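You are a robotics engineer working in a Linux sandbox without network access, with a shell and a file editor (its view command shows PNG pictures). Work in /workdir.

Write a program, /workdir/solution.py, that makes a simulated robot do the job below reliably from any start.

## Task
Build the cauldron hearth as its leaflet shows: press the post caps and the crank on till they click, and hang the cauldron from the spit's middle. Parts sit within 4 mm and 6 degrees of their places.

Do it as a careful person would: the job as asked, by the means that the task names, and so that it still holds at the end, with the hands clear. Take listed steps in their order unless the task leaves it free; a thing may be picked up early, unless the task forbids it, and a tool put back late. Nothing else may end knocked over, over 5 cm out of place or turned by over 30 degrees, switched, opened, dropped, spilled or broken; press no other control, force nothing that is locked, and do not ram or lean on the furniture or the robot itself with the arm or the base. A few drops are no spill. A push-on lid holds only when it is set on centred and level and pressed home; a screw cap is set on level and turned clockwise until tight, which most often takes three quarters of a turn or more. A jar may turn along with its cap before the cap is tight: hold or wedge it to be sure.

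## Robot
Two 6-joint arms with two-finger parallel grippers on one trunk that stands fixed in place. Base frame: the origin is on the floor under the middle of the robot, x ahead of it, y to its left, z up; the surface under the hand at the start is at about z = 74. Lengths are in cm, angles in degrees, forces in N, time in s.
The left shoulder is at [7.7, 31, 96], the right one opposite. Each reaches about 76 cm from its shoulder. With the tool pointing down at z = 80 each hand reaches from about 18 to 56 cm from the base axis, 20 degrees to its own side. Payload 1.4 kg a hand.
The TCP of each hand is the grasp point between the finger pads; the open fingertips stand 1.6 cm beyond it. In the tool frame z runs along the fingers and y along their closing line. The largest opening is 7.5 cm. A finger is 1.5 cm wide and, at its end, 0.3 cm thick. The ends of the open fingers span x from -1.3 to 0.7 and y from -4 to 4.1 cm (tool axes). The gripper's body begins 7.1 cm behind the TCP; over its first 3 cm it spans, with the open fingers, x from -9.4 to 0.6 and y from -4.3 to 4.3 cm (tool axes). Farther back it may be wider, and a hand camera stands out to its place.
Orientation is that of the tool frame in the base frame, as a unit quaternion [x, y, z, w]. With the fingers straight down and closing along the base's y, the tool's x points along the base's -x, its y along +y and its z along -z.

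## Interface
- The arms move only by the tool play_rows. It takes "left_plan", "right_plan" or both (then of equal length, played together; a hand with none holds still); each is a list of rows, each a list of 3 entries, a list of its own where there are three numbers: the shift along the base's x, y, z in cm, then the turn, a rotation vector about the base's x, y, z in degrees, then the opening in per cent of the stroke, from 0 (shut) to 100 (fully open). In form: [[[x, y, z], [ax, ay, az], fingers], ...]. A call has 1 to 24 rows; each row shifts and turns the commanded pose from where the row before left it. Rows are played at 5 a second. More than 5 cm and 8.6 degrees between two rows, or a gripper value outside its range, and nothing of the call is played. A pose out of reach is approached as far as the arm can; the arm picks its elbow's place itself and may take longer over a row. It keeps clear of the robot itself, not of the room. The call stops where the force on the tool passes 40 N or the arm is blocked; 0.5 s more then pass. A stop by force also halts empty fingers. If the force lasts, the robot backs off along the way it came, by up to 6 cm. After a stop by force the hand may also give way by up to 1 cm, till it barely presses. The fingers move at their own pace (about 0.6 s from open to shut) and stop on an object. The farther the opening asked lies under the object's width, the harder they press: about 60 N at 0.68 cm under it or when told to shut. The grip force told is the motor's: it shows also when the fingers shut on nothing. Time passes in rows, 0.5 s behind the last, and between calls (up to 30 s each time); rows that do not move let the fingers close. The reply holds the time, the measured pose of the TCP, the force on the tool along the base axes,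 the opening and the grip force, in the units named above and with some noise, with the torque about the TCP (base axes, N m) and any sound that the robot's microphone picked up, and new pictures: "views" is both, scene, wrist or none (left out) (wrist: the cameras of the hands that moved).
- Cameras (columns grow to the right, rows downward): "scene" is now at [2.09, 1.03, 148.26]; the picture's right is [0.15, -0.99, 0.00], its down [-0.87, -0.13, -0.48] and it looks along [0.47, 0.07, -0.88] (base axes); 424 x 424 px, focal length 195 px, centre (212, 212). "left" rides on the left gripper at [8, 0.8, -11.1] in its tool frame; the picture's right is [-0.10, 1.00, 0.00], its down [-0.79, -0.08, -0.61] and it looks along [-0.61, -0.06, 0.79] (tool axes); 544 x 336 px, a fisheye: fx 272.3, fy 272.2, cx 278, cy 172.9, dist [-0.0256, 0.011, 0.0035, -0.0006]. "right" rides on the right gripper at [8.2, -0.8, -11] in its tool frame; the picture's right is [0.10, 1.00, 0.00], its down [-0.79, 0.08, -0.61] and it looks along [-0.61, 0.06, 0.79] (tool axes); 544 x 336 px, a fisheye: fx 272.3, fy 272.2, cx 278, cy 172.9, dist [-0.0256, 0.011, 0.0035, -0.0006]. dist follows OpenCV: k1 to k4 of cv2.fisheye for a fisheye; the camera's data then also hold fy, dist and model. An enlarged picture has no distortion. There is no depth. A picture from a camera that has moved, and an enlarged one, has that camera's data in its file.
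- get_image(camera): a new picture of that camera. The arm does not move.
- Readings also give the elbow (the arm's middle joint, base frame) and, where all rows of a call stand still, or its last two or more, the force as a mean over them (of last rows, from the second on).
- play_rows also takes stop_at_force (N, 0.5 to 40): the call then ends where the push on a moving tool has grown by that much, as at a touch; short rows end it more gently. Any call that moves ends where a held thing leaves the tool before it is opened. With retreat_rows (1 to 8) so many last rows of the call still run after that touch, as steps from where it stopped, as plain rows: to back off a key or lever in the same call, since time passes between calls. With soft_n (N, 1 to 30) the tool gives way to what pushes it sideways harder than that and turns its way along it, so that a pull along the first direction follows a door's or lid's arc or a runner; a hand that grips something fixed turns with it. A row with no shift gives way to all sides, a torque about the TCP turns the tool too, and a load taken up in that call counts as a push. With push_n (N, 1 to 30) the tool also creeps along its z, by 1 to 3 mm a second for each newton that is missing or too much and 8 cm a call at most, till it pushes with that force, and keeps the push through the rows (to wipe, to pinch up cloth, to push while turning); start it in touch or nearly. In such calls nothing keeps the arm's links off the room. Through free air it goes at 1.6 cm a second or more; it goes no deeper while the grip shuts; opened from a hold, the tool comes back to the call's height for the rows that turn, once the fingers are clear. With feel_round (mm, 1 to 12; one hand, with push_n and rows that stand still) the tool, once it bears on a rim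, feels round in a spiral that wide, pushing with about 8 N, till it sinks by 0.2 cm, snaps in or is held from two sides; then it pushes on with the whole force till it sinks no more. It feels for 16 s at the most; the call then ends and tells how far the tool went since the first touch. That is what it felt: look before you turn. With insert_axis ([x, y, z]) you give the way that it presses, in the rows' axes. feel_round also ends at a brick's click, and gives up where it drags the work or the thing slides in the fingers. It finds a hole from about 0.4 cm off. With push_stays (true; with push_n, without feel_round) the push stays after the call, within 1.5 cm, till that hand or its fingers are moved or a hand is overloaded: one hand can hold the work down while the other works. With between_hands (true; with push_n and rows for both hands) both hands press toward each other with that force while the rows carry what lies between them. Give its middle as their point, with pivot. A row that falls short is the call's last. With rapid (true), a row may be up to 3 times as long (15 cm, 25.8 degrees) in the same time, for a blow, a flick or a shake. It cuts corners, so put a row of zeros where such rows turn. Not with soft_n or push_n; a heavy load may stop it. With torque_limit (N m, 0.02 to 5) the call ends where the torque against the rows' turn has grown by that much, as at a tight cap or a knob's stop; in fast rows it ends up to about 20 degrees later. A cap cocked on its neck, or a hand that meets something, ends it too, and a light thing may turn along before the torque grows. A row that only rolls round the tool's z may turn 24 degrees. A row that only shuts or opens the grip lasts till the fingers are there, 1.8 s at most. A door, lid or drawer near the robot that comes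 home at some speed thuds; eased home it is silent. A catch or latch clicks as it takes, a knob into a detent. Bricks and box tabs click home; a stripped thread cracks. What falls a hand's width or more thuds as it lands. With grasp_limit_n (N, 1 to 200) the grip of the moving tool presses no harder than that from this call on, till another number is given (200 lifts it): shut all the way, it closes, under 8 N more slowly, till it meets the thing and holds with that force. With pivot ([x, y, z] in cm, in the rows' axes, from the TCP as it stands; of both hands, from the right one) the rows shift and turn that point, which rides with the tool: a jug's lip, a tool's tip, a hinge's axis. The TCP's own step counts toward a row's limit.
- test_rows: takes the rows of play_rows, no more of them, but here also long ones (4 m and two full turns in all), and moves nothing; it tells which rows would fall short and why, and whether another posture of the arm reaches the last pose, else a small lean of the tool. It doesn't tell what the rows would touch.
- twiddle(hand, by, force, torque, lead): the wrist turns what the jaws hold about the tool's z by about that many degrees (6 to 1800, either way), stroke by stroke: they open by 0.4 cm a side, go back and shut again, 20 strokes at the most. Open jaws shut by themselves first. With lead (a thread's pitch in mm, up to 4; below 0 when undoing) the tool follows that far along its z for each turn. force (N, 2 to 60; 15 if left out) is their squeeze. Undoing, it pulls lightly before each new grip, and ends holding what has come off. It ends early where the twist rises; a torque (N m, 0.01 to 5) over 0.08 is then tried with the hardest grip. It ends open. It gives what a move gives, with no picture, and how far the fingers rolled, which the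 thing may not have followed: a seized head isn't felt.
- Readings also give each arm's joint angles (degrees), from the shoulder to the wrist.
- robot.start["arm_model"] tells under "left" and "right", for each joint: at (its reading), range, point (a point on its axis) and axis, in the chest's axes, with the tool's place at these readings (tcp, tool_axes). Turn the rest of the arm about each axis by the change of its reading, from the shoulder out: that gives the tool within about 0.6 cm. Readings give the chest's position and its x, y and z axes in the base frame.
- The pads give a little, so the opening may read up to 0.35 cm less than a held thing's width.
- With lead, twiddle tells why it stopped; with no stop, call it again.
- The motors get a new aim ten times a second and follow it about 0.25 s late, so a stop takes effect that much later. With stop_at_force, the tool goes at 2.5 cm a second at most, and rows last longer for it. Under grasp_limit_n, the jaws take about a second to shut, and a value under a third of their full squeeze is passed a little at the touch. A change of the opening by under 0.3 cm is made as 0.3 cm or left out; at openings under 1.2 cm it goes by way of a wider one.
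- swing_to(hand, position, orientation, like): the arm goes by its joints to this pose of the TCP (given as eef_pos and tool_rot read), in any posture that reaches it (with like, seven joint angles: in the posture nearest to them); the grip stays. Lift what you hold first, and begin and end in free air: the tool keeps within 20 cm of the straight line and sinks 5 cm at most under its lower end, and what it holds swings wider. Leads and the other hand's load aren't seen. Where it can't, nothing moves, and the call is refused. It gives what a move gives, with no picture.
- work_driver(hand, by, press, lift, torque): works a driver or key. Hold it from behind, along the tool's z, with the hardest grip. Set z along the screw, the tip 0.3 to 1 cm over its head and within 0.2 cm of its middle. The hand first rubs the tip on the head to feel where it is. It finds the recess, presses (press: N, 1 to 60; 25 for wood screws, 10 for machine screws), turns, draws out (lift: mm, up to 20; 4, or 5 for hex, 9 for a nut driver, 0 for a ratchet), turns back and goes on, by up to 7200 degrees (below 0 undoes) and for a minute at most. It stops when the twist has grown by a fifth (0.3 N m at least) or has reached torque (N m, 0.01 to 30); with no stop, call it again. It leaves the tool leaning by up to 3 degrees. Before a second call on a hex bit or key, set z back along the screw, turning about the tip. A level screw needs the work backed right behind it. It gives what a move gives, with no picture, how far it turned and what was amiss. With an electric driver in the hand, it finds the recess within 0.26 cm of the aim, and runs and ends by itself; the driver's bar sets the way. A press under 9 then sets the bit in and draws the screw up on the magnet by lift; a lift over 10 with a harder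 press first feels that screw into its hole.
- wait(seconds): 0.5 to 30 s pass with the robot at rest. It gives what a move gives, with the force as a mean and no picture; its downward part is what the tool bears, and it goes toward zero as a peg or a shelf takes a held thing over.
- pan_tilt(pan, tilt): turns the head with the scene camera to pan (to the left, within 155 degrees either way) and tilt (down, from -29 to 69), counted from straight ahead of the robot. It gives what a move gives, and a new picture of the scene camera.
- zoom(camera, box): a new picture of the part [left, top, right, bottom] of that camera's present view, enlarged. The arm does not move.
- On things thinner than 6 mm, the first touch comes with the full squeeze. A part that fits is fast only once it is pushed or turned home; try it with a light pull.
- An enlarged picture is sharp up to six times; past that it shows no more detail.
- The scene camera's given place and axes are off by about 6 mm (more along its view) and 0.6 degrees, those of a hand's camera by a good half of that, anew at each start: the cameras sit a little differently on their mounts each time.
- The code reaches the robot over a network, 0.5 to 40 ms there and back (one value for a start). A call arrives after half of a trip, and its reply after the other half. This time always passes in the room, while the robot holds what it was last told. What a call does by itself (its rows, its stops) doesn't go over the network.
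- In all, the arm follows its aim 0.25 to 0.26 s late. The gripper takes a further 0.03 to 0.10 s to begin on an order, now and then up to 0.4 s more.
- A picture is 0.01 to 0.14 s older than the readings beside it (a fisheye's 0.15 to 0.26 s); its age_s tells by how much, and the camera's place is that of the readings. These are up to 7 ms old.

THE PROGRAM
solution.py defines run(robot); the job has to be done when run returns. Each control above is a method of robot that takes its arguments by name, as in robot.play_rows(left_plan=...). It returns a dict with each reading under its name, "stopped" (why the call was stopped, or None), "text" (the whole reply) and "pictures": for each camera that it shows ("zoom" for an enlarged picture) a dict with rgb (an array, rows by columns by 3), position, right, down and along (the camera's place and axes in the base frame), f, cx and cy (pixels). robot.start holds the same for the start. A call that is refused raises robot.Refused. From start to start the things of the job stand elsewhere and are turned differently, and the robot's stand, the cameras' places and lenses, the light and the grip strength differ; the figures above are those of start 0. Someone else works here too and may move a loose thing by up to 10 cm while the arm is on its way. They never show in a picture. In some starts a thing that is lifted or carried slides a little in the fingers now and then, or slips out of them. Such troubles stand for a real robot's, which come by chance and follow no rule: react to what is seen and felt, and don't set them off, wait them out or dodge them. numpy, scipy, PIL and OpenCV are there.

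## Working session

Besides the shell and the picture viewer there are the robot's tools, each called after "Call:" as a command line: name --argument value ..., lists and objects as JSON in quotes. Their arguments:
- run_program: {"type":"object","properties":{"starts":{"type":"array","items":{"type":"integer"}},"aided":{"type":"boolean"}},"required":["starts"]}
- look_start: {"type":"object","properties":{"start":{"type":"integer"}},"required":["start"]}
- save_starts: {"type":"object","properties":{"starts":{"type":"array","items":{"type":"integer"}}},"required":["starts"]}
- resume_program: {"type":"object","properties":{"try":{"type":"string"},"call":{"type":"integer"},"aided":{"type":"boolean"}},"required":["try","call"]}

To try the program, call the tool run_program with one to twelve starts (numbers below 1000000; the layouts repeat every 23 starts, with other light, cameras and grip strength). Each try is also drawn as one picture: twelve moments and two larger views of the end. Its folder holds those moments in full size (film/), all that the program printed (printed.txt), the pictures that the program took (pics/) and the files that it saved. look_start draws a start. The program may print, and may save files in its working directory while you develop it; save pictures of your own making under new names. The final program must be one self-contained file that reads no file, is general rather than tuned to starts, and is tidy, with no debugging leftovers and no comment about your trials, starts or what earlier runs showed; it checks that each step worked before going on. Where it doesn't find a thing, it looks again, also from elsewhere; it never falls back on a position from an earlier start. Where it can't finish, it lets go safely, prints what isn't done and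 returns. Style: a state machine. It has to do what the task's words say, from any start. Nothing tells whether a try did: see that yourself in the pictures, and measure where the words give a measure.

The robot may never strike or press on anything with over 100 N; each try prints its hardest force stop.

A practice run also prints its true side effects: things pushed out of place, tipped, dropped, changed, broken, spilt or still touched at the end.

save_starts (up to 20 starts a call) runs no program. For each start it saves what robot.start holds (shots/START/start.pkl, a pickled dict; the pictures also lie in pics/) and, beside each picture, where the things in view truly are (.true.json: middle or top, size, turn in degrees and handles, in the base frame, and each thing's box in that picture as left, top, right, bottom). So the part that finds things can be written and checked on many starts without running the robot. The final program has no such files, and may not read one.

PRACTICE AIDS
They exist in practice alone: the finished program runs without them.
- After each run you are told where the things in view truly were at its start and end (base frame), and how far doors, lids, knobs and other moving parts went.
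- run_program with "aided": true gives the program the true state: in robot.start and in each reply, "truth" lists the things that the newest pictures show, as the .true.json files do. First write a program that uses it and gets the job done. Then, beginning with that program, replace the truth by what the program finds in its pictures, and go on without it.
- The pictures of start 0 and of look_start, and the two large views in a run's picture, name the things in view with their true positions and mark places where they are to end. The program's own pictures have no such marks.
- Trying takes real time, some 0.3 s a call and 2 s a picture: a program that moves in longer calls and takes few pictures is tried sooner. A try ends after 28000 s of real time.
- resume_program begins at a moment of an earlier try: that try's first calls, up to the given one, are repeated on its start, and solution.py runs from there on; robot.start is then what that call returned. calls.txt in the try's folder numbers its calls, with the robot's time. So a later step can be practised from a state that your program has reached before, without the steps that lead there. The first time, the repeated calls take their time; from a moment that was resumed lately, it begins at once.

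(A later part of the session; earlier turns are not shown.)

```bash
cd /workdir; ls; wc -l src/*; cat dev.sh
```

```text
__pycache__
dev.sh
lab
ls_starts.py
mk.sh
mont.py
o16.py
o19.py
o20.py
old
pics
runs
shots
solution.py
src
start0
v
    10 src/00_head.py
   263 src/10_geometry.py
   284 src/20_vision.py
    95 src/25_colour.py
   217 src/30_kit.py
   249 src/35_world.py
   162 src/40_kinematics.py
    53 src/45_hand.py
   133 src/50_space.py
   132 src/55_grips.py
   298 src/60_arm.py
   208 src/65_seats.py
    70 src/68_plan.py
   120 src/70_search.py
   424 src/80_job.py
  2718 total
#!/bin/bash
# dev.sh "python dict items"  [extra.py]
cd /workdir; (cat src/*.py lab/dev.py $2; echo "CFG=dict($1)") > solution.py; python3 -m py_compile solution.py
[ctx3] Cauldron geometry: leaflet orientation needs hand-vs-pot pitch >=72 deg w/ belly grip (mirror orientation >=56) -> needs handover (camera hits table otherwise).
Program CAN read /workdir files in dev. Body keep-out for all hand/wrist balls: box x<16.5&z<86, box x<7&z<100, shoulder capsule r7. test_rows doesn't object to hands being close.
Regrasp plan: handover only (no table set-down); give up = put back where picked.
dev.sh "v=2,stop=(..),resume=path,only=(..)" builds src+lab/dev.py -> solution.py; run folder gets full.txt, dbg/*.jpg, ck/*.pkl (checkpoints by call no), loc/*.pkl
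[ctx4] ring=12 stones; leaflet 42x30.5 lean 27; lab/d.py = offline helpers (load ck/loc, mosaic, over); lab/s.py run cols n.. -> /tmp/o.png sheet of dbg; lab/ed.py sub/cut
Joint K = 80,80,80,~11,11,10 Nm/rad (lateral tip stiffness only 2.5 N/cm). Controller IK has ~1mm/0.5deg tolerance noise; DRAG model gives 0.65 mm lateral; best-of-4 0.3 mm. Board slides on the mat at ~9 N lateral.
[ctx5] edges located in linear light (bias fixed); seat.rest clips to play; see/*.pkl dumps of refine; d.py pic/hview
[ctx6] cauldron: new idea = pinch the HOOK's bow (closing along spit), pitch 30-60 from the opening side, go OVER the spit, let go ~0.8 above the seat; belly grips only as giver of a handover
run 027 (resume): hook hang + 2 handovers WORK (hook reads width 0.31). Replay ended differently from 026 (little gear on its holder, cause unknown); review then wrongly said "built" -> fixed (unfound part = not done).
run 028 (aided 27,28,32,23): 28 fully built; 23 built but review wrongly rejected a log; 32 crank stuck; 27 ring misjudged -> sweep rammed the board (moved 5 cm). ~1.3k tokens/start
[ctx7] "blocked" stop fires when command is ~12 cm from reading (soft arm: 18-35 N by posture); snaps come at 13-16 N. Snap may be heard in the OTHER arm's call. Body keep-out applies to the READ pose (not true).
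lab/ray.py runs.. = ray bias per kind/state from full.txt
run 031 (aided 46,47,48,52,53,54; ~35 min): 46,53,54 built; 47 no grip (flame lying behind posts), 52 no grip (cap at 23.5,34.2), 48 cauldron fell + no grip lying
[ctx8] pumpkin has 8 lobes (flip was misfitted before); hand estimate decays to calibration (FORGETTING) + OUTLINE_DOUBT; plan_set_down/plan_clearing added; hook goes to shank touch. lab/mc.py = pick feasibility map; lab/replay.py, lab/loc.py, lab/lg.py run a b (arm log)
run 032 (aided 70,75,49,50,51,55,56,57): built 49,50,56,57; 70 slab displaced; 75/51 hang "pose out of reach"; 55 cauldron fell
```

```bash
cd /workdir; cat src/80_job.py
```

```text
# ---------------------------------------------------------------- the job

SQUEEZE, LEAN, MOST_SETBACKS = 45, 14, 8


class Job:
    """The state machine: each state is a method that returns the next one."""

    def __init__(self, robot):
        self.world = World(make_kinds())
        self.arms = [Arm(robot, self.world, name) for name in ("left", "right")]
        self.arms[0].other, self.arms[1].other = self.arms[::-1]
        self.finder = Finder(robot, self.world, self.arms)
        self.seats = make_seats(self.world)
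        self.seat, self.arm = self.seats[0], self.arms[0]
        self.part = self.anchor = self.passing = self.clearing = None
        self.barred, self.tries = [], 0

    def run(self, state):
        while state:
            try:
                state = state()
            except Setback as setback:
                print("setback:", setback)
                self.seat.setbacks += 1
                state = self.recover if self.seat.setbacks < MOST_SETBACKS + 4 else self.report

    # -- taking stock

    def survey(self):
        if not self.finder.survey():
            raise Setback("the slab isn't to be found")
        return self.calibrate

    def calibrate(self):
        for arm in self.arms:
            arm.other.park()
            if not arm.calibrate():
                raise Setback(f"the {arm.name} hand doesn't see the slab")
        self.finder.surveyed = True
        return self.inspect

    def inspect(self):
        loose = [part for part in self.world.parts if not part.sure]
        for part in sorted(loose, key=lambda p: (not p.found, p.middle[1])):
            self.finder.find(part)
        return self.choose

    def choose(self):
        empty = [seat for seat in self.seats if not seat.part]
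        if not empty:
            return self.review
        self.seat = empty[0]
        spare = [p for p in self.world.parts if p.kind is self.seat.kind and not p.seat]
        self.part = min(spare, key=lambda p: (not p.found, np.linalg.norm(p.middle - self.seat.T[:3, 3])))
        if not self.part.sure and not self.finder.find(self.part):
            raise Setback(f"the {self.part.kind.name} isn't to be found")
        placed = self.seat.holds(self.part) and (self.seat.clicked or not self.seat.clicks)
        return self.check if placed else self.pick

    # -- taking a part

    def close_in(self, arm, part, grips, k, twin):
        """Go to a part, watching it, and shut the fingers on it."""
        grip, width = grips.poses[k, twin], grips.widths[k]
        arm.open(width + TAKE_SLACK)
        arm.travel(part.T @ grip @ shift(0, 0, -grips.stand_offs[k]))
        arm.sight([part], guesses=part.kind.spun(part.T))
        arm.grip = (width, grips.stand_offs[k])
        arm.glide(part.T @ grip @ shift(0, 0, -grips.stand_offs[k]), part.T @ grip @ shift(0, 0, -2))
        arm.sight([part])
        arm.settle(part.T @ grip @ shift(0, 0, -1.5), within=0.15)
        arm.settle(part.T @ grip, within=0.2, stop_at_force=10)
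        arm.open(0, grasp_limit_n=SQUEEZE)
        arm.play([], 3)
        if arm.is_empty() or arm.width > width + 0.3:
            part.sure = False
            raise Setback(f"the fingers missed the {part.kind.name}")

    def take(self, arm, grips, k, twin):
        """Grip the part; the fingers have drawn it into line with them."""
        part, grip = self.part, grips.poses[k, twin]
        self.close_in(arm, part, grips, k, twin)
        miss = twist(inverse(arm.hand.T) @ part.T @ grip, pose()) * (1, 0, 1, 0, 1, 0)
        part.parent, part.local = arm.hand, nudge(pose(), miss) @ inverse(grip)
        part.doubt = about(spread((0.15, 0.08, 0.15), 2), part.local[:3, 3])
        arm.other.held, arm.held, self.arm, self.tries = None, part, arm, 0
        self.world.clicked = False

    def let_go(self, arm):
        """Open a hand that has closed in on something, and draw it back."""
        if arm.grip:
            width, stand_off = arm.grip
            arm.relax()
            if arm.held:
                arm.held.attach(self.world.slab)
                arm.held.doubt = spread(0.15, min(2.5, 8 / arm.held.shape.radius))
            arm.held = None
            arm.open(max(width + LEAVE_SLACK, arm.width + 0.4))
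            arm.grip = None
            arm.glide(arm.hand.T @ shift(0, 0, -stand_off), step=0.7)

    def pick(self):
        part, seat = self.part, self.seat
        plan = plan_pick(self.arms, part, seat, self.barred, False)
        if plan is None and all(np.isinf(pick_costs(arm, part).min()) for arm in self.arms):
            self.clearing = plan_clearing(self.arms, part)
            if self.clearing:
                return self.clear_away
        plan = plan or plan_pick(self.arms, part, seat, self.barred, True)
        if plan is None:
            part.sure = False
            raise Setback(f"no grip suits the {part.kind.name}")
        arm, k, twin = plan
        arm.other.park()
        self.barred.append(part.T @ part.kind.grips.poses[k, twin])
        self.take(arm, part.kind.grips, k, twin)
        if seat.has_entered(part) and not isinstance(seat, HookSeat):
            return self.steady if isinstance(seat, CrankSeat) else self.push
        arm.lift()
        return self.carry

    def clear_away(self):
        """Take up a part that keeps the hands from the one whose turn it is."""
        self.part, arm, k, twin = self.clearing
        self.seat.setbacks += 1
        arm.other.park()
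        self.take(arm, self.part.kind.grips, k, twin)
        self.tries = 2
        arm.lift()
        return self.set_down

    def present_grip(self):
        return Grips(self.part.kind, inverse(self.part.local)[None], np.array(self.arm.grip[:1]), np.zeros(1))

    def carry(self):
        arm, seat = self.arm, self.seat
        arm.sight([self.part], guesses=self.part.kind.spun(self.part.T))
        grips = self.present_grip()
        (cost,), (turned,), (twin,) = seat.costs(grips, Space(arm, alone=True, lenient=True))
        if cost > PASSING_COST + 8:
            takes = self.part.kind.grips
            costs = seat.costs(takes, Space(arm.other, [self.part], alone=True))[0] + takes.drawbacks
            self.passing = Handover(arm, grips, np.zeros(1), arm.other, takes, costs)
            if self.passing.cost + PASSING_COST < cost:
                return self.hand_over
            if np.isinf(cost):
                self.tries += 2
                raise Setback(f"the {self.part.kind.name} can't be put on as it is held")
        seat.turn = turned
        arm.other.park()
        arm.travel(seat.course()[-1] @ grips.poses[0, twin])
        return {HookSeat: self.hang, CrankSeat: self.steady}.get(type(seat), self.insert)

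    def hand_over(self):
        giver, passing = self.arm, self.passing
        giver.travel(passing.offer)
        giver.sight([self.part])
        self.part.doubt = spread(0.3, 1.5)
        self.take(giver.other, passing.takes, *passing.take)
        self.let_go(giver)
        giver.park()
        return self.carry

    def steady(self):
        """The free hand takes the spit by its knob, pointing along it as nearly as it can."""
        arm, (spit,), way = self.arm.other, self.seat.bases, self.seat.way
        grips = spit.kind.grips_at([((0, 0, 9.75), EY, 1.6, 0)])
        cost = grips.costs(Space(arm, [spit]), [spit.T], TAKE_SLACK) + grips.drawbacks[:, None]
        cost += 6 * (spit.T @ grips.poses)[..., :3, 2] @ way
        if np.isinf(cost.min()):
            raise Setback("the spit's knob is out of reach")
        self.close_in(arm, spit, grips, *np.unravel_index(cost.argmin(), cost.shape))
        self.anchor = arm.hand.T
        return self.push if self.seat.has_entered(self.part) else self.insert

    # -- putting it on

    def aim(self, short, low=None, back=0.0):
        """The hand's pose that has the part so far short of its seat, perhaps leaning toward low and set back."""
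        T = self.part.kind.nearest(self.seat.short(short), self.part.T)
        if low is not None:
            tip = carry(T, self.seat.tip)
            T = pose(turn(np.cross(low, self.seat.way), LEAN), tip - back * low) @ shift(-tip) @ T
        return T @ inverse(self.part.local)

    @property
    def tip(self):
        """The point of the part that meets the seat first, in the tool frame."""
        return carry(inverse(self.arm.hand.T) @ self.part.kind.nearest(self.part.T, self.seat.T), self.seat.tip)

    def left_to_go(self):
        return float(self.seat.miss(self.part)[0])

    def engaged(self):
        return self.left_to_go() < self.seat.entry - self.seat.give

    def sight_seat(self):
        point, bases = self.seat.watch()[0], self.seat.bases
        near = [p for p in self.world.parts if p.seat and p not in bases and np.linalg.norm(p.middle - point) < 4]
        self.arm.sight([self.part] + bases + near, point)

    def lows(self):
        """The sides toward which the part can lean at the opening, the best first."""
        lows = self.seat.lows @ self.seat.T[:3, :3].T
        if not len(lows):
            return []
        hands = np.array([self.aim(self.seat.depth - 0.2, low) for low in lows])
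        cost = Space(self.arm, alone=True).cost(hands, self.arm.width, 0.3)
        cost -= 2 * np.abs(unit(lows) @ self.arm.hand.T[:3, 1])
        return [lows[i] for i in np.argsort(cost) if np.isfinite(cost[i])]

    def insert(self):
        """Find the opening; later attempts allow for the camera's having misjudged its distance."""
        arm, seat = self.arm, self.seat
        self.sight_seat()
        lows = self.lows()[:3] or [None]
        for attempt, depth_error in enumerate((0, 0, 0.15, -0.15, 0.3, -0.3)):
            low = lows[attempt % len(lows)]
            arm.glide(self.aim(seat.depth + 1.3, low, 1))
            sight_line = unit(seat.watch()[0] - carry(arm.hand.T, arm.calibration.mount[:3, 3]))
            aside = shift(depth_error * np.cross(seat.way, np.cross(sight_line, seat.way)))
            for short in (0.7, 0.4):
                self.sight_seat()
                arm.settle(aside @ self.aim(seat.depth + short, low, 1), self.tip, 0.06 if low is None else 0.1, seat.way)
            if low is None:
                self.slip_in(aside, 40 * attempt)
            else:
                self.lean_in(low)
            if self.engaged():
                return self.push
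            arm.relax()
            arm.glide(shift(-seat.way) @ arm.hand.T)
            self.sight_seat()
        raise Setback(f"the {self.part.kind.name} doesn't go in")

    def slip_in(self, aside, phase):
        """Go straight in; if the part is held up, rub it to and fro."""
        arm, way = self.arm, self.seat.way
        inside = aside @ self.aim(max(self.seat.depth - 0.7, 0) - self.seat.give)
        arm.bear(self.tip, (inside, 0.5 * way, 5 + int(5 * self.seat.give)))
        sides = circle(2.0, 0, 5, phase=phase)[[0, 2, 4, 1, 3]] @ turn_onto(EZ, way).T
        for side in [0 * way, *sides]:
            if not self.engaged():
                arm.bear(self.tip, (inside, way + side, 2), (inside, way, 2))

    def lean_in(self, low):
        """Dip the low edge into the opening, slide it up to the wall and stand the part upright."""
        arm, seat, way = self.arm, self.seat, self.seat.way
        side, across = unit(low), unit(np.cross(way, low))
        leaning, upright = self.aim(seat.depth, low), self.aim(seat.depth - 0.3)
        arm.bear(self.tip, (self.aim(seat.depth, low, 1), 0, 2), (self.aim(seat.depth, low, 1), 2.5 * way, 2))
        arm.bear(self.tip, *[(leaning, 2.5 * way + push * side + rub * across, 2)
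                             for push, rub in ((1.5, 0), (2.5, 1), (3, -1), (3, 1), (3, -1), (3, 0))])
        arm.bear(self.tip, (upright, 3.5 * way + 1.5 * side, 8), (self.aim(seat.depth - 0.7), 2.5 * way, 3))

    def push(self):
        """Take the part down to its seat."""
        arm, seat = self.arm, self.seat
        while self.left_to_go() > 0.6 - seat.give:
            before = self.left_to_go()
            arm.bear(self.tip, (self.aim(before - 0.5), 0.5 * seat.push * seat.way, 3))
            if before - self.left_to_go() < 0.15:
                break
        if not seat.give:
            arm.bear(self.tip, (self.aim(max(self.left_to_go() - 0.6, 0)), 0, 3))
            self.sight_seat()
        if isinstance(seat, LogSeat):
            arm.settle(self.aim(0.1), self.tip, 0.08, seat.way)
            return self.release
        home = self.aim(max(self.left_to_go() - 0.6, -seat.give))
        arm.bear(self.tip, (home, 0, 2), (home, seat.push * seat.way, 2))
        if seat.give:
            arm.bear(self.tip, (self.aim(min(self.left_to_go() + 0.5, max(self.left_to_go(), 0))), 0, 3))
        return self.press if seat.clicks else self.release

    def press(self):
        """Push harder and harder till the part clicks, then ease off."""
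        arm, seat = self.arm, self.seat
        force, most = 2, min(arm.chain.strength(arm.q, seat.T[:3, 3], seat.way), HARDEST_PUSH)
        while force < most and not self.world.clicked:
            force = min(force + 2, most)
            self.bear_on(force, force + 1)
        seat.presses += 1
        seat.clicked |= self.world.clicked
        for force in np.arange(force - 2, -3, -3):
            self.bear_on(max(force, 0), max(force - 1, 0))
        return self.release

    def bear_on(self, force, against):
        """Push the part along its way; a hand on the spit's knob pushes against it."""
        arm, other, way = self.arm, self.arm.other, self.seat.way
        arm.bear(self.tip, (self.aim(self.left_to_go()), force * way, 2))
        if other.grip:
            yielded = way * (twist(other.hand.T, self.anchor)[:3] @ way)
            other.bear((0, 0, 0.6), (shift(yielded) @ self.anchor, -against * way - EZ, 2))

    def swing(self):
        """Turn the crank, which is on, till it hangs down."""
        arm, part, grips = self.arm, self.part, self.part.kind.grips
        space = Space(arm, [part])
        for share in (1, 0.5, 0.25):
            arc = self.seat.arc(part, share)
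            cost = np.maximum(grips.costs(space, arc, TAKE_SLACK), grips.costs(space, arc[-1:], LEAVE_SLACK))[:, 0]
            if np.isfinite(cost.min()):
                self.take(arm, grips, (cost + np.abs(grips.drawbacks - 1)).argmin(), 0)
                self.sight_seat()
                arm.glide(*[T @ inverse(part.local) for T in self.seat.arc(part, share)[1:]], step=0.6)
                return self.release
        raise Setback("the crank can't be turned")

    def hang(self):
        """Let the cauldron down beside the spit, and bring its hook round it."""
        for k in range(len(self.seat.COURSE) - 2, -1, -1):
            self.arm.glide(self.seat.course()[k] @ inverse(self.part.local), step=0.6, stop_at_force=12)
            self.sight_seat()
        self.arm.settle(self.seat.course()[0] @ inverse(self.part.local), self.tip, 0.12, self.seat.T[:3, 0])
        return self.release

    def release(self):
        self.let_go(self.arm)
        if self.arm.other.grip:
            self.let_go(self.arm.other)
            self.arm.other.park()
        return self.check

    def check(self):
        seat, part = self.seat, self.part
        near = np.linalg.norm(self.arm.hand.T[:3, 3] - part.middle) < 15
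        if not self.finder.confirm(seat, part, 0.3, self.arm if near else None):
            seat.clicked = False
            raise Setback(f"the {part.kind.name} doesn't sit right")
        if seat.clicks and not seat.clicked and seat.presses < 3:
            raise Setback(f"the {part.kind.name} hasn't clicked")
        if isinstance(seat, CrankSeat):
            seat.turn, seat.clicked = 0, True
            if seat.miss(part)[2] > 3.5 and seat.swings < 6:
                seat.swings += 1
                return self.swing
        seat.rest(part)
        seat.part, part.seat, self.barred = part, seat, []
        return self.choose

    # -- setbacks and the end

    def recover(self):
        """After a setback, get the hands free of the work and see what is left to go on with."""
        arm, part, seat = self.arm, self.part, self.seat
        self.tries += 1
        while arm.effort.any() or arm.other.effort.any():
            max(self.arms, key=lambda a: np.linalg.norm(a.effort)).relax(4)
        if arm.held:
            arm.play([], 3)
            if arm.is_empty():
                part.attach(self.world.slab)
                part.found = part.sure = False
                arm.held = None
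        if arm.held and (seat.clicked or seat.clicks and self.world.clicked):
            seat.clicked = True
            return self.release
        self.let_go(arm.other)
        if not arm.held:
            self.let_go(arm)
            if not self.finder.surveyed:
                return self.survey if seat.setbacks < 3 else self.finish
            return self.choose if seat.setbacks < MOST_SETBACKS else self.finish
        arm.relax()
        short, beside, _ = seat.miss(part)
        if isinstance(seat, HookSeat):
            course = seat.course()
            k = np.argmin([part.kind.apart(T, part.T) for T in course])
            if part.kind.apart(course[k], part.T) < 1.5:
                arm.glide(*[T @ inverse(part.local) for T in course[k:]], step=0.5)
        elif short < seat.depth + 1 and beside < 1:
            arm.glide(shift((short - seat.depth - 1.5) * seat.way) @ arm.hand.T, step=0.4, stop_at_force=15)
        return self.carry if self.tries < 2 and seat.setbacks < MOST_SETBACKS else self.set_down

    def set_down(self):
        """Lay the held part on a free spot, to take it anew or to leave it there."""
        arm, part = self.arm, self.part
        arm.sight([part])
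        T = plan_set_down(arm, next(seat for seat in self.seats if seat.kind is part.kind and not seat.part))
        if T is None:
            raise Setback(f"there is no room to set the {part.kind.name} down")
        lying = T @ part.local
        arm.other.park()
        arm.travel(shift(0, 0, 3) @ T)
        arm.sight([part])
        T = lying @ inverse(part.local)
        arm.glide(shift(0, 0, 0.5) @ T)
        arm.bear(carry(part.local, part.shape.centre), (T, -1.5 * EZ, 4))
        self.let_go(arm)
        part.found, part.sure = True, False
        return self.choose if self.seat.setbacks < MOST_SETBACKS else self.finish

    def review(self):
        """Look once more at every part that bears no other; one that has left its place has to be put on again."""
        bases = [base for seat in self.seats for base in seat.bases]
        for self.seat in self.seats:
            seat, part = self.seat, self.seat.part
            if part not in bases:
                seat.part = part.seat = None
                if not self.finder.confirm(seat, part, 0.4):
                    seat.clicked = False
                    raise Setback(f"the {part.kind.name} has left its place")
                if seat.miss(part)[2] > 5 and isinstance(seat, CrankSeat):
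                    raise Setback("the crank has turned")
                seat.rest(part)
                seat.part, part.seat = part, seat
        return self.finish

    def finish(self):
        for arm in self.arms:
            arm.park()
        return self.report

    def report(self):
        undone = [seat.kind.name for seat in self.seats if not seat.part]
        print("not done: " + ", ".join(undone) if undone else "the hearth is built")


def run(robot):
    job = Job(robot)
    job.run(job.survey)
```

```bash
cd /workdir; cat src/60_arm.py
```

```text
# ---------------------------------------------------------------- the arms

class Setback(Exception):
    """A step went wrong; the job takes stock and tries again."""


def camera_pose(picture):
    axes = np.c_[picture["right"], picture["down"], picture["along"]]
    return pose(Rotation.from_matrix(axes).as_matrix(), picture["position"])


# Where a camera looks, in the tool frame, to see past the fingers; and the ways the hand may be turned for it.
PAST_FINGERS = unit((-0.33, 0, 0.94))
GLANCES = np.array([aim(yaw, pitch, roll) for yaw in range(-140, 141, 20) for pitch in range(-15, 61, 15)
                    for roll in range(-30, 31, 15)])

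# How far a part may slide in the fingers from one look to the next.
SLIDE = spread((0.1, 0.03, 0.1), (0.6, 1.5, 0.6))
# The share of what the last look told about the hand that the next one has to confirm.
FORGETTING = 0.35


class Arm:
    """One arm: where its hand truly is, what it has been told, and what it holds."""

    def __init__(self, robot, world, name):
        self.robot, self.world, self.name = robot, world, name
        self.side = 1 if name == "left" else -1
        self.chain = Chain(self.side)
        self.lens = {key: robot.start["pictures"][name][key] for key in ("f", "cx", "cy")}
        self.frame_size = np.array(np.shape(robot.start["pictures"][name]["rgb"])[1::-1])
        self.command = self.tool(robot.start)
        mount = inverse(self.command) @ camera_pose(robot.start["pictures"][name])
        self.calibration = Calibration(self.chain, mount)
        self.bias, self.opening = pose(), STROKE
        self.sag, self.heading = np.zeros((2, 6))
        self.effort, self.contact = np.zeros((2, 3))
        self.held = self.other = self.grip = None
        self.read(robot.start)
        self.goal = self.q

    def tool(self, reply):
        return pose(Rotation.from_quat(reply[self.name + "_tool_rot"]).as_matrix(), reply[self.name + "_eef_pos"])

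    def read(self, reply):
        self.reading, self.width = self.tool(reply), reply[self.name + "_width"]
        self.force = np.array(reply.get(self.name + "_mean force", reply[self.name + "_ft_force"]))
        self.q = self.chain.inverse(self.reading)
        self.hand = Frame(self.bias @ self.calibration.truth(self.q))
        if self.held:
            self.held.parent = self.hand

    def is_empty(self):
        """Whether the fingers have shut farther than what they were to grip would let them."""
        return self.width < max(self.grip[0] - 0.6, 0.15)

    def dots(self):
        links, sizes = arm_balls(self.chain, self.q[None])
        return ball_dots(np.r_[links[0], hand_centres(self.hand.T[None], self.width)[0]], np.r_[sizes, BALLS[:, 3]])

    def load(self):
        return carry(self.held.local, self.held.shape.dots[::6]) if self.held else None

    def screens(self, margin):
        half = self.width / 2 + 0.1
        return [Frame(shift(0, y, 0), self.hand, shape, margin) for y, shape in zip((half, -half, 0), PIECES)]

    # -- moving

    def play(self, commands, rest=2, **options):
        """Play commanded poses and some rows at rest."""
        rows, percent = [], float(np.clip(100 * self.opening / STROKE, 0, 100))
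        for T in list(commands) + [None] * rest:
            x = np.zeros(6) if T is None else twist(T, self.command)
            self.command = nudge(self.command, x)
            n = int(max(np.linalg.norm(x[:3]) / 4.8, np.degrees(np.linalg.norm(x[3:])) / 8.3)) + 1
            rows += [[(x[:3] / n).tolist(), np.degrees(x[3:] / n).tolist(), percent]] * n
        for chunk in np.array_split(np.arange(len(rows)), (len(rows) + 23) // 24):
            reply = self.robot.play_rows(**{self.name + "_plan": [rows[i] for i in chunk]}, **options)
            self.read(reply)
            self.world.clicked |= "snap" in reply["text"] or "click" in reply["text"]
            if reply["stopped"] or "out of reach" in reply["text"]:
                self.start_afresh()
                raise Setback(reply["stopped"] or f"the {self.name} arm fell short")

    def start_afresh(self):
        """The robot has dropped part of what it was told: go on from where the arm is."""
        self.command, self.goal, self.effort = self.chain.forward(self.q + self.sag), self.q, np.zeros(3)

    def at_ease(self):
        """Learn each joint's sag from how it has followed its command, now that nothing touches the hand."""
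        cm, degrees = gap(self.chain.forward(self.goal), self.reading)
        if cm > 2 or degrees > 5:
            self.start_afresh()
        self.sag = np.clip(self.sag + 0.6 * (self.goal - self.q), -2, 2)
        self.goal, self.effort = self.q, np.zeros(3)

    def order(self, q, torques=0.0):
        """The command that takes the joints on to a posture, against their friction, if nothing is in the way."""
        if leeway(q) < -3:
            self.goal = self.q
            raise Setback("a pose is out of reach")
        self.heading = np.clip(self.heading + (q - self.goal) / 0.15, -1, 1)
        self.goal = q
        return self.chain.forward(q + self.sag + self.heading * DRAG + torques * GIVE)

    def line(self, poses, step):
        """Commands along straight lines through true poses."""
        commands = []
        for T in poses:
            start = self.bias @ self.calibration.truth(self.goal)
            x = twist(T, start)
            n = int(max(np.linalg.norm(x[:3]), np.degrees(np.linalg.norm(x[3:])) / 2.5) / step) + 1
            way = np.array([nudge(start, x * k / n) for k in range(1, n + 1)])
            commands += map(self.order, self.calibration.posture(inverse(self.bias) @ way))
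        return commands

    def glide(self, *poses, step=1.0, **options):
        """Move straight through free air."""
        self.play(self.line(poses, step), 3, **options)
        self.at_ease()

    def settle(self, T, point=(0, 0, 0), within=0.06, way=np.zeros(3), **options):
        """Glide to a pose, and again till a point of the tool is close enough to its place; less so along a way."""
        for _ in range(5):
            self.glide(T, step=0.6, **options)
            miss = carry(self.hand.T, point) - carry(T, point)
            if np.linalg.norm(miss - 0.7 * way * (miss @ way)) < within:
                break

    def bear(self, point, *stages):
        """Work in touch. Each stage is a pose to aim at, the force with which a point of the tool
        is to bear on what it meets there, and the rows to take for it."""
        commands, start, effort = [], self.bias @ self.calibration.truth(self.goal), self.effort
        for T, force, rows in stages:
            for k in np.arange(1, rows + 1) / rows:
                q = self.calibration.posture(inverse(self.bias) @ nudge(start, k * twist(T, start)))
                commands.append(self.order(q, self.chain.torques(q, carry(T, point), (1 - k) * effort + k * force)))
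            start, effort = T, force * np.ones(3)
        self.effort, self.contact = effort, point
        self.play(commands, 3)

    def relax(self, by=np.inf):
        """Stay, and bear so many newtons less on whatever the hand meets."""
        force = np.linalg.norm(self.effort)
        self.bear(self.contact, (self.hand.T, unit(self.effort) * max(force - by, 0), 1 + int(min(force, by) / 4)))

    def travel(self, T, margin=2.0):
        """Go to a pose round whatever is in the way."""
        goal, space = self.calibration.posture(T), Space(self, floor=self.world.headroom())
        path = None
        for room in (margin, margin / 2) if leeway(goal) > -1 else ():
            path = space.route(goal, room) if path is None else path
        if path is None:
            raise Setback("no way leads there")
        self.bias = pose()
        self.play([self.order(q) for q in path])
        self.at_ease()

    def lift(self):
        self.glide(shift(0, 0, 3) @ self.hand.T, step=0.6, stop_at_force=20)

    def park(self, margin=2.5):
        T = pose(aim(20 * self.side), (26, 42 * self.side, 101))
        if gap(T, self.hand.T)[0] > 4:
            self.travel(T, margin)

    def open(self, width, **options):
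        self.opening = min(width, STROKE)
        self.play([], 4, **options)

    # -- looking

    def look(self, point, radius):
        """An enlarged picture of what lies within a radius of a point."""
        camera = Frame(self.calibration.mount, self.hand)
        x, y, z = d = carry(inverse(camera.T), point)
        f, off_axis = self.lens["f"], max(np.hypot(x, y), 1e-6)
        centre = np.array([self.lens["cx"], self.lens["cy"]]) + f * np.arctan2(off_axis, z) * d[:2] / off_axis
        half = int(np.clip(f * np.arctan2(radius, np.linalg.norm(d)), 50, 160))
        left, top = np.clip(centre, half, self.frame_size - half).astype(int) - half
        box = [int(v) for v in (left, top, left + 2 * half, top + 2 * half)]
        picture = self.robot.zoom(camera=self.name, box=box)["pictures"]["zoom"]
        view = View(self.name, picture, camera, self.screens(0.1) + self.other.screens(0.4))
        view.doubt = self.calibration.doubt(self.q)
        return view

    def viewpoints(self, point, distances, margin, but=()):
        """Poses from which the camera sees a point, the camera's places, and what speaks against each."""
        eye = self.calibration.mount[:3, 3]
        T = np.vstack([pose(GLANCES, point - GLANCES @ (eye + d * PAST_FINGERS)) for d in distances])
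        space, eyes = Space(self, alone=True, floor=self.world.headroom()), carry(T, eye)
        cost = space.cost(T, self.width, margin, self.load())
        live = np.isfinite(cost)
        cost[live] += 12 * Space(self, but, alone=True).screened(eyes[live], point, 1.5)
        cost[live] += np.abs(self.calibration.posture(T[live]) - self.q).max(1) / 100
        return T, eyes, cost + np.repeat(distances, len(GLANCES)) / 4

    def refine(self, views, parts):
        """Fit the hand and some parts to views just taken; gives the support of the slab and of each part."""
        view, things, bodies = views[0], self.world.things(), [self.world.slab] + parts
        self.hand.T = nudge(self.hand.T, FORGETTING * twist(self.calibration.truth(self.q), self.hand.T))
        free = [Free(self.hand, view.doubt)] + [Free(part, part.doubt) for part in parts]
        fits = []
        for shifted in (bodies, parts, []):
            farthest = 0
            for body, variable in zip(bodies, free):
                variable.reset()
                edges = Edges(view, body, things)
                if body in shifted and len(edges) > 25:
                    pixels = best_shift([edges], 0.5 * view.f / np.linalg.norm(edges.world.mean(0) - view.camera.T[:3, 3]))
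                    take_shift([edges], pixels, variable)
                    farthest = max(farthest, np.linalg.norm(pixels))
            edges = fit([(v, body) for body in bodies for v in views], free, things, (12, 8, 5, 3, 3))
            backing = [support([e for e in edges if e.body is body]) for body in bodies]
            worth = sum(backing) + backing[1] - 0.002 * sum(variable.surprise() for variable in free)
            fits.append((worth, backing, [(variable.frame.local, variable.covariance) for variable in free]))
            if farthest < 6:
                break
        _, backing, ((self.hand.local, _), *found) = max(fits, key=lambda f: f[0])
        self.bias = self.hand.T @ inverse(self.calibration.truth(self.q))
        for part, (part.local, covariance) in zip(parts, found):
            part.doubt = covariance + (about(SLIDE, part.local[:3, 3]) if part is self.held else spread(0.05, 0.3))
        return backing

    def refit(self, views, part, guesses, doubt):
        """Fit a part from each of several guesses at its pose and keep the best; gives its support."""
        things, fits = self.world.things(), []
        for part.T in guesses:
            free = Free(part, doubt)
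            edges = [Edges(views[-1], part, things)]
            take_shift(edges, best_shift(edges, 27), free)
            edges = fit([(view, part) for view in views], [free], things, (12, 8, 5, 3), 150)
            fits.append((support(edges), part.local, free.covariance + spread(0.1, 1)))
        backing, part.local, part.doubt = max(fits, key=lambda f: f[0])
        return backing

    def regain(self, views, before):
        """Find the held part again after it has slid far in the fingers; gives its support."""
        pad = shift(0, 0, 0.7)
        guesses = [self.hand.T @ pad @ pose(turn(EY, degrees), (0, 0, outward)) @ inverse(pad) @ before
                   for degrees in (0, 7, -7, *range(15, 350, 15)) for outward in (0, 0.7)]
        return self.refit(views, self.held, guesses, about(spread((0.4, 0.05, 0.4), (3, 6, 3)), before[:3, 3]))

    def measure(self, views, parts, guesses=()):
        """Settle where some parts are, and the hand that sees them; tells whether the first of them is there."""
        part, before = parts[0], parts[0].local
        if len(guesses) > 1:
            self.refit(views, part, guesses, part.doubt)
        backing = self.refine(views, parts)[1]
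        if backing < 0.63 and part is self.held:
            backing = self.regain(views, before)
        for seated in parts:
            if seated.seat:
                seated.seat.rest(seated)
        part.sure = backing > 0.4
        return part.sure

    def sight(self, parts, point=None, guesses=()):
        """Look at a part, and at a point if that is away from it; the part has to be about where it is thought to be."""
        part = parts[0]
        views = [self.look(part.middle, part.shape.radius + 1.5)]
        if point is not None and np.linalg.norm(point - part.middle) + part.shape.radius > 5:
            views.insert(0, self.look(point, 3.5))
        if not self.measure(views, parts, guesses):
            raise Setback(f"the {part.kind.name} isn't where it was")

    def calibrate(self):
        """Look at the slab from many postures and learn how the readings differ from the truth."""
        slab, calibration = self.world.slab, self.calibration
        for attempt in range(16):
            known = len(calibration.views)
            if known == 10:
                break
            margin = 5.0 if known < 2 else 3.0
            T, eyes, cost = self.viewpoints(slab.T[:3, 3], [self.world.rng.uniform(22, 28) + 3 * (known < 2)], margin)
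            cost[(eyes - slab.T[:3, 3])[:, 2] < 15] = np.inf
            choice = self.world.rng.permutation(np.flatnonzero(cost < cost.min() + (0.3 if known < 2 else 2.5)))[:60]
            postures = calibration.posture(T[choice])
            news = [calibration.novelty(q) - np.abs(q - self.q).max() / 150 for q in postures]
            self.travel(T[choice[np.argmax(news)]], margin - 1)
            view = self.look(slab.T[:3, 3], 12)
            given, best = view.camera.T, (0.6, None, None)
            for roll in (0, -3, 3) if known < 3 else (0,):
                camera = view.camera = Frame(given)
                free = Free(camera, spread(1, 4))
                camera.T = given @ pose(turn(EZ, roll))
                for reach in (60 if known < 5 else 20, 9):
                    edges = [Edges(view, slab, [])]
                    take_shift(edges, best_shift(edges, reach), free)
                edges = fit([(view, slab)], [free], self.world.things(), (12, 9, 7, 5, 3, 2), 600)
                best = max(best, (support(edges), camera.T, free.covariance), key=lambda b: b[0])
            if best[1] is not None:
                calibration.learn(self.q, best[1], best[2] / 2)
                self.hand = Frame(calibration.truth(self.q))
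        return len(calibration.views) > 5
```

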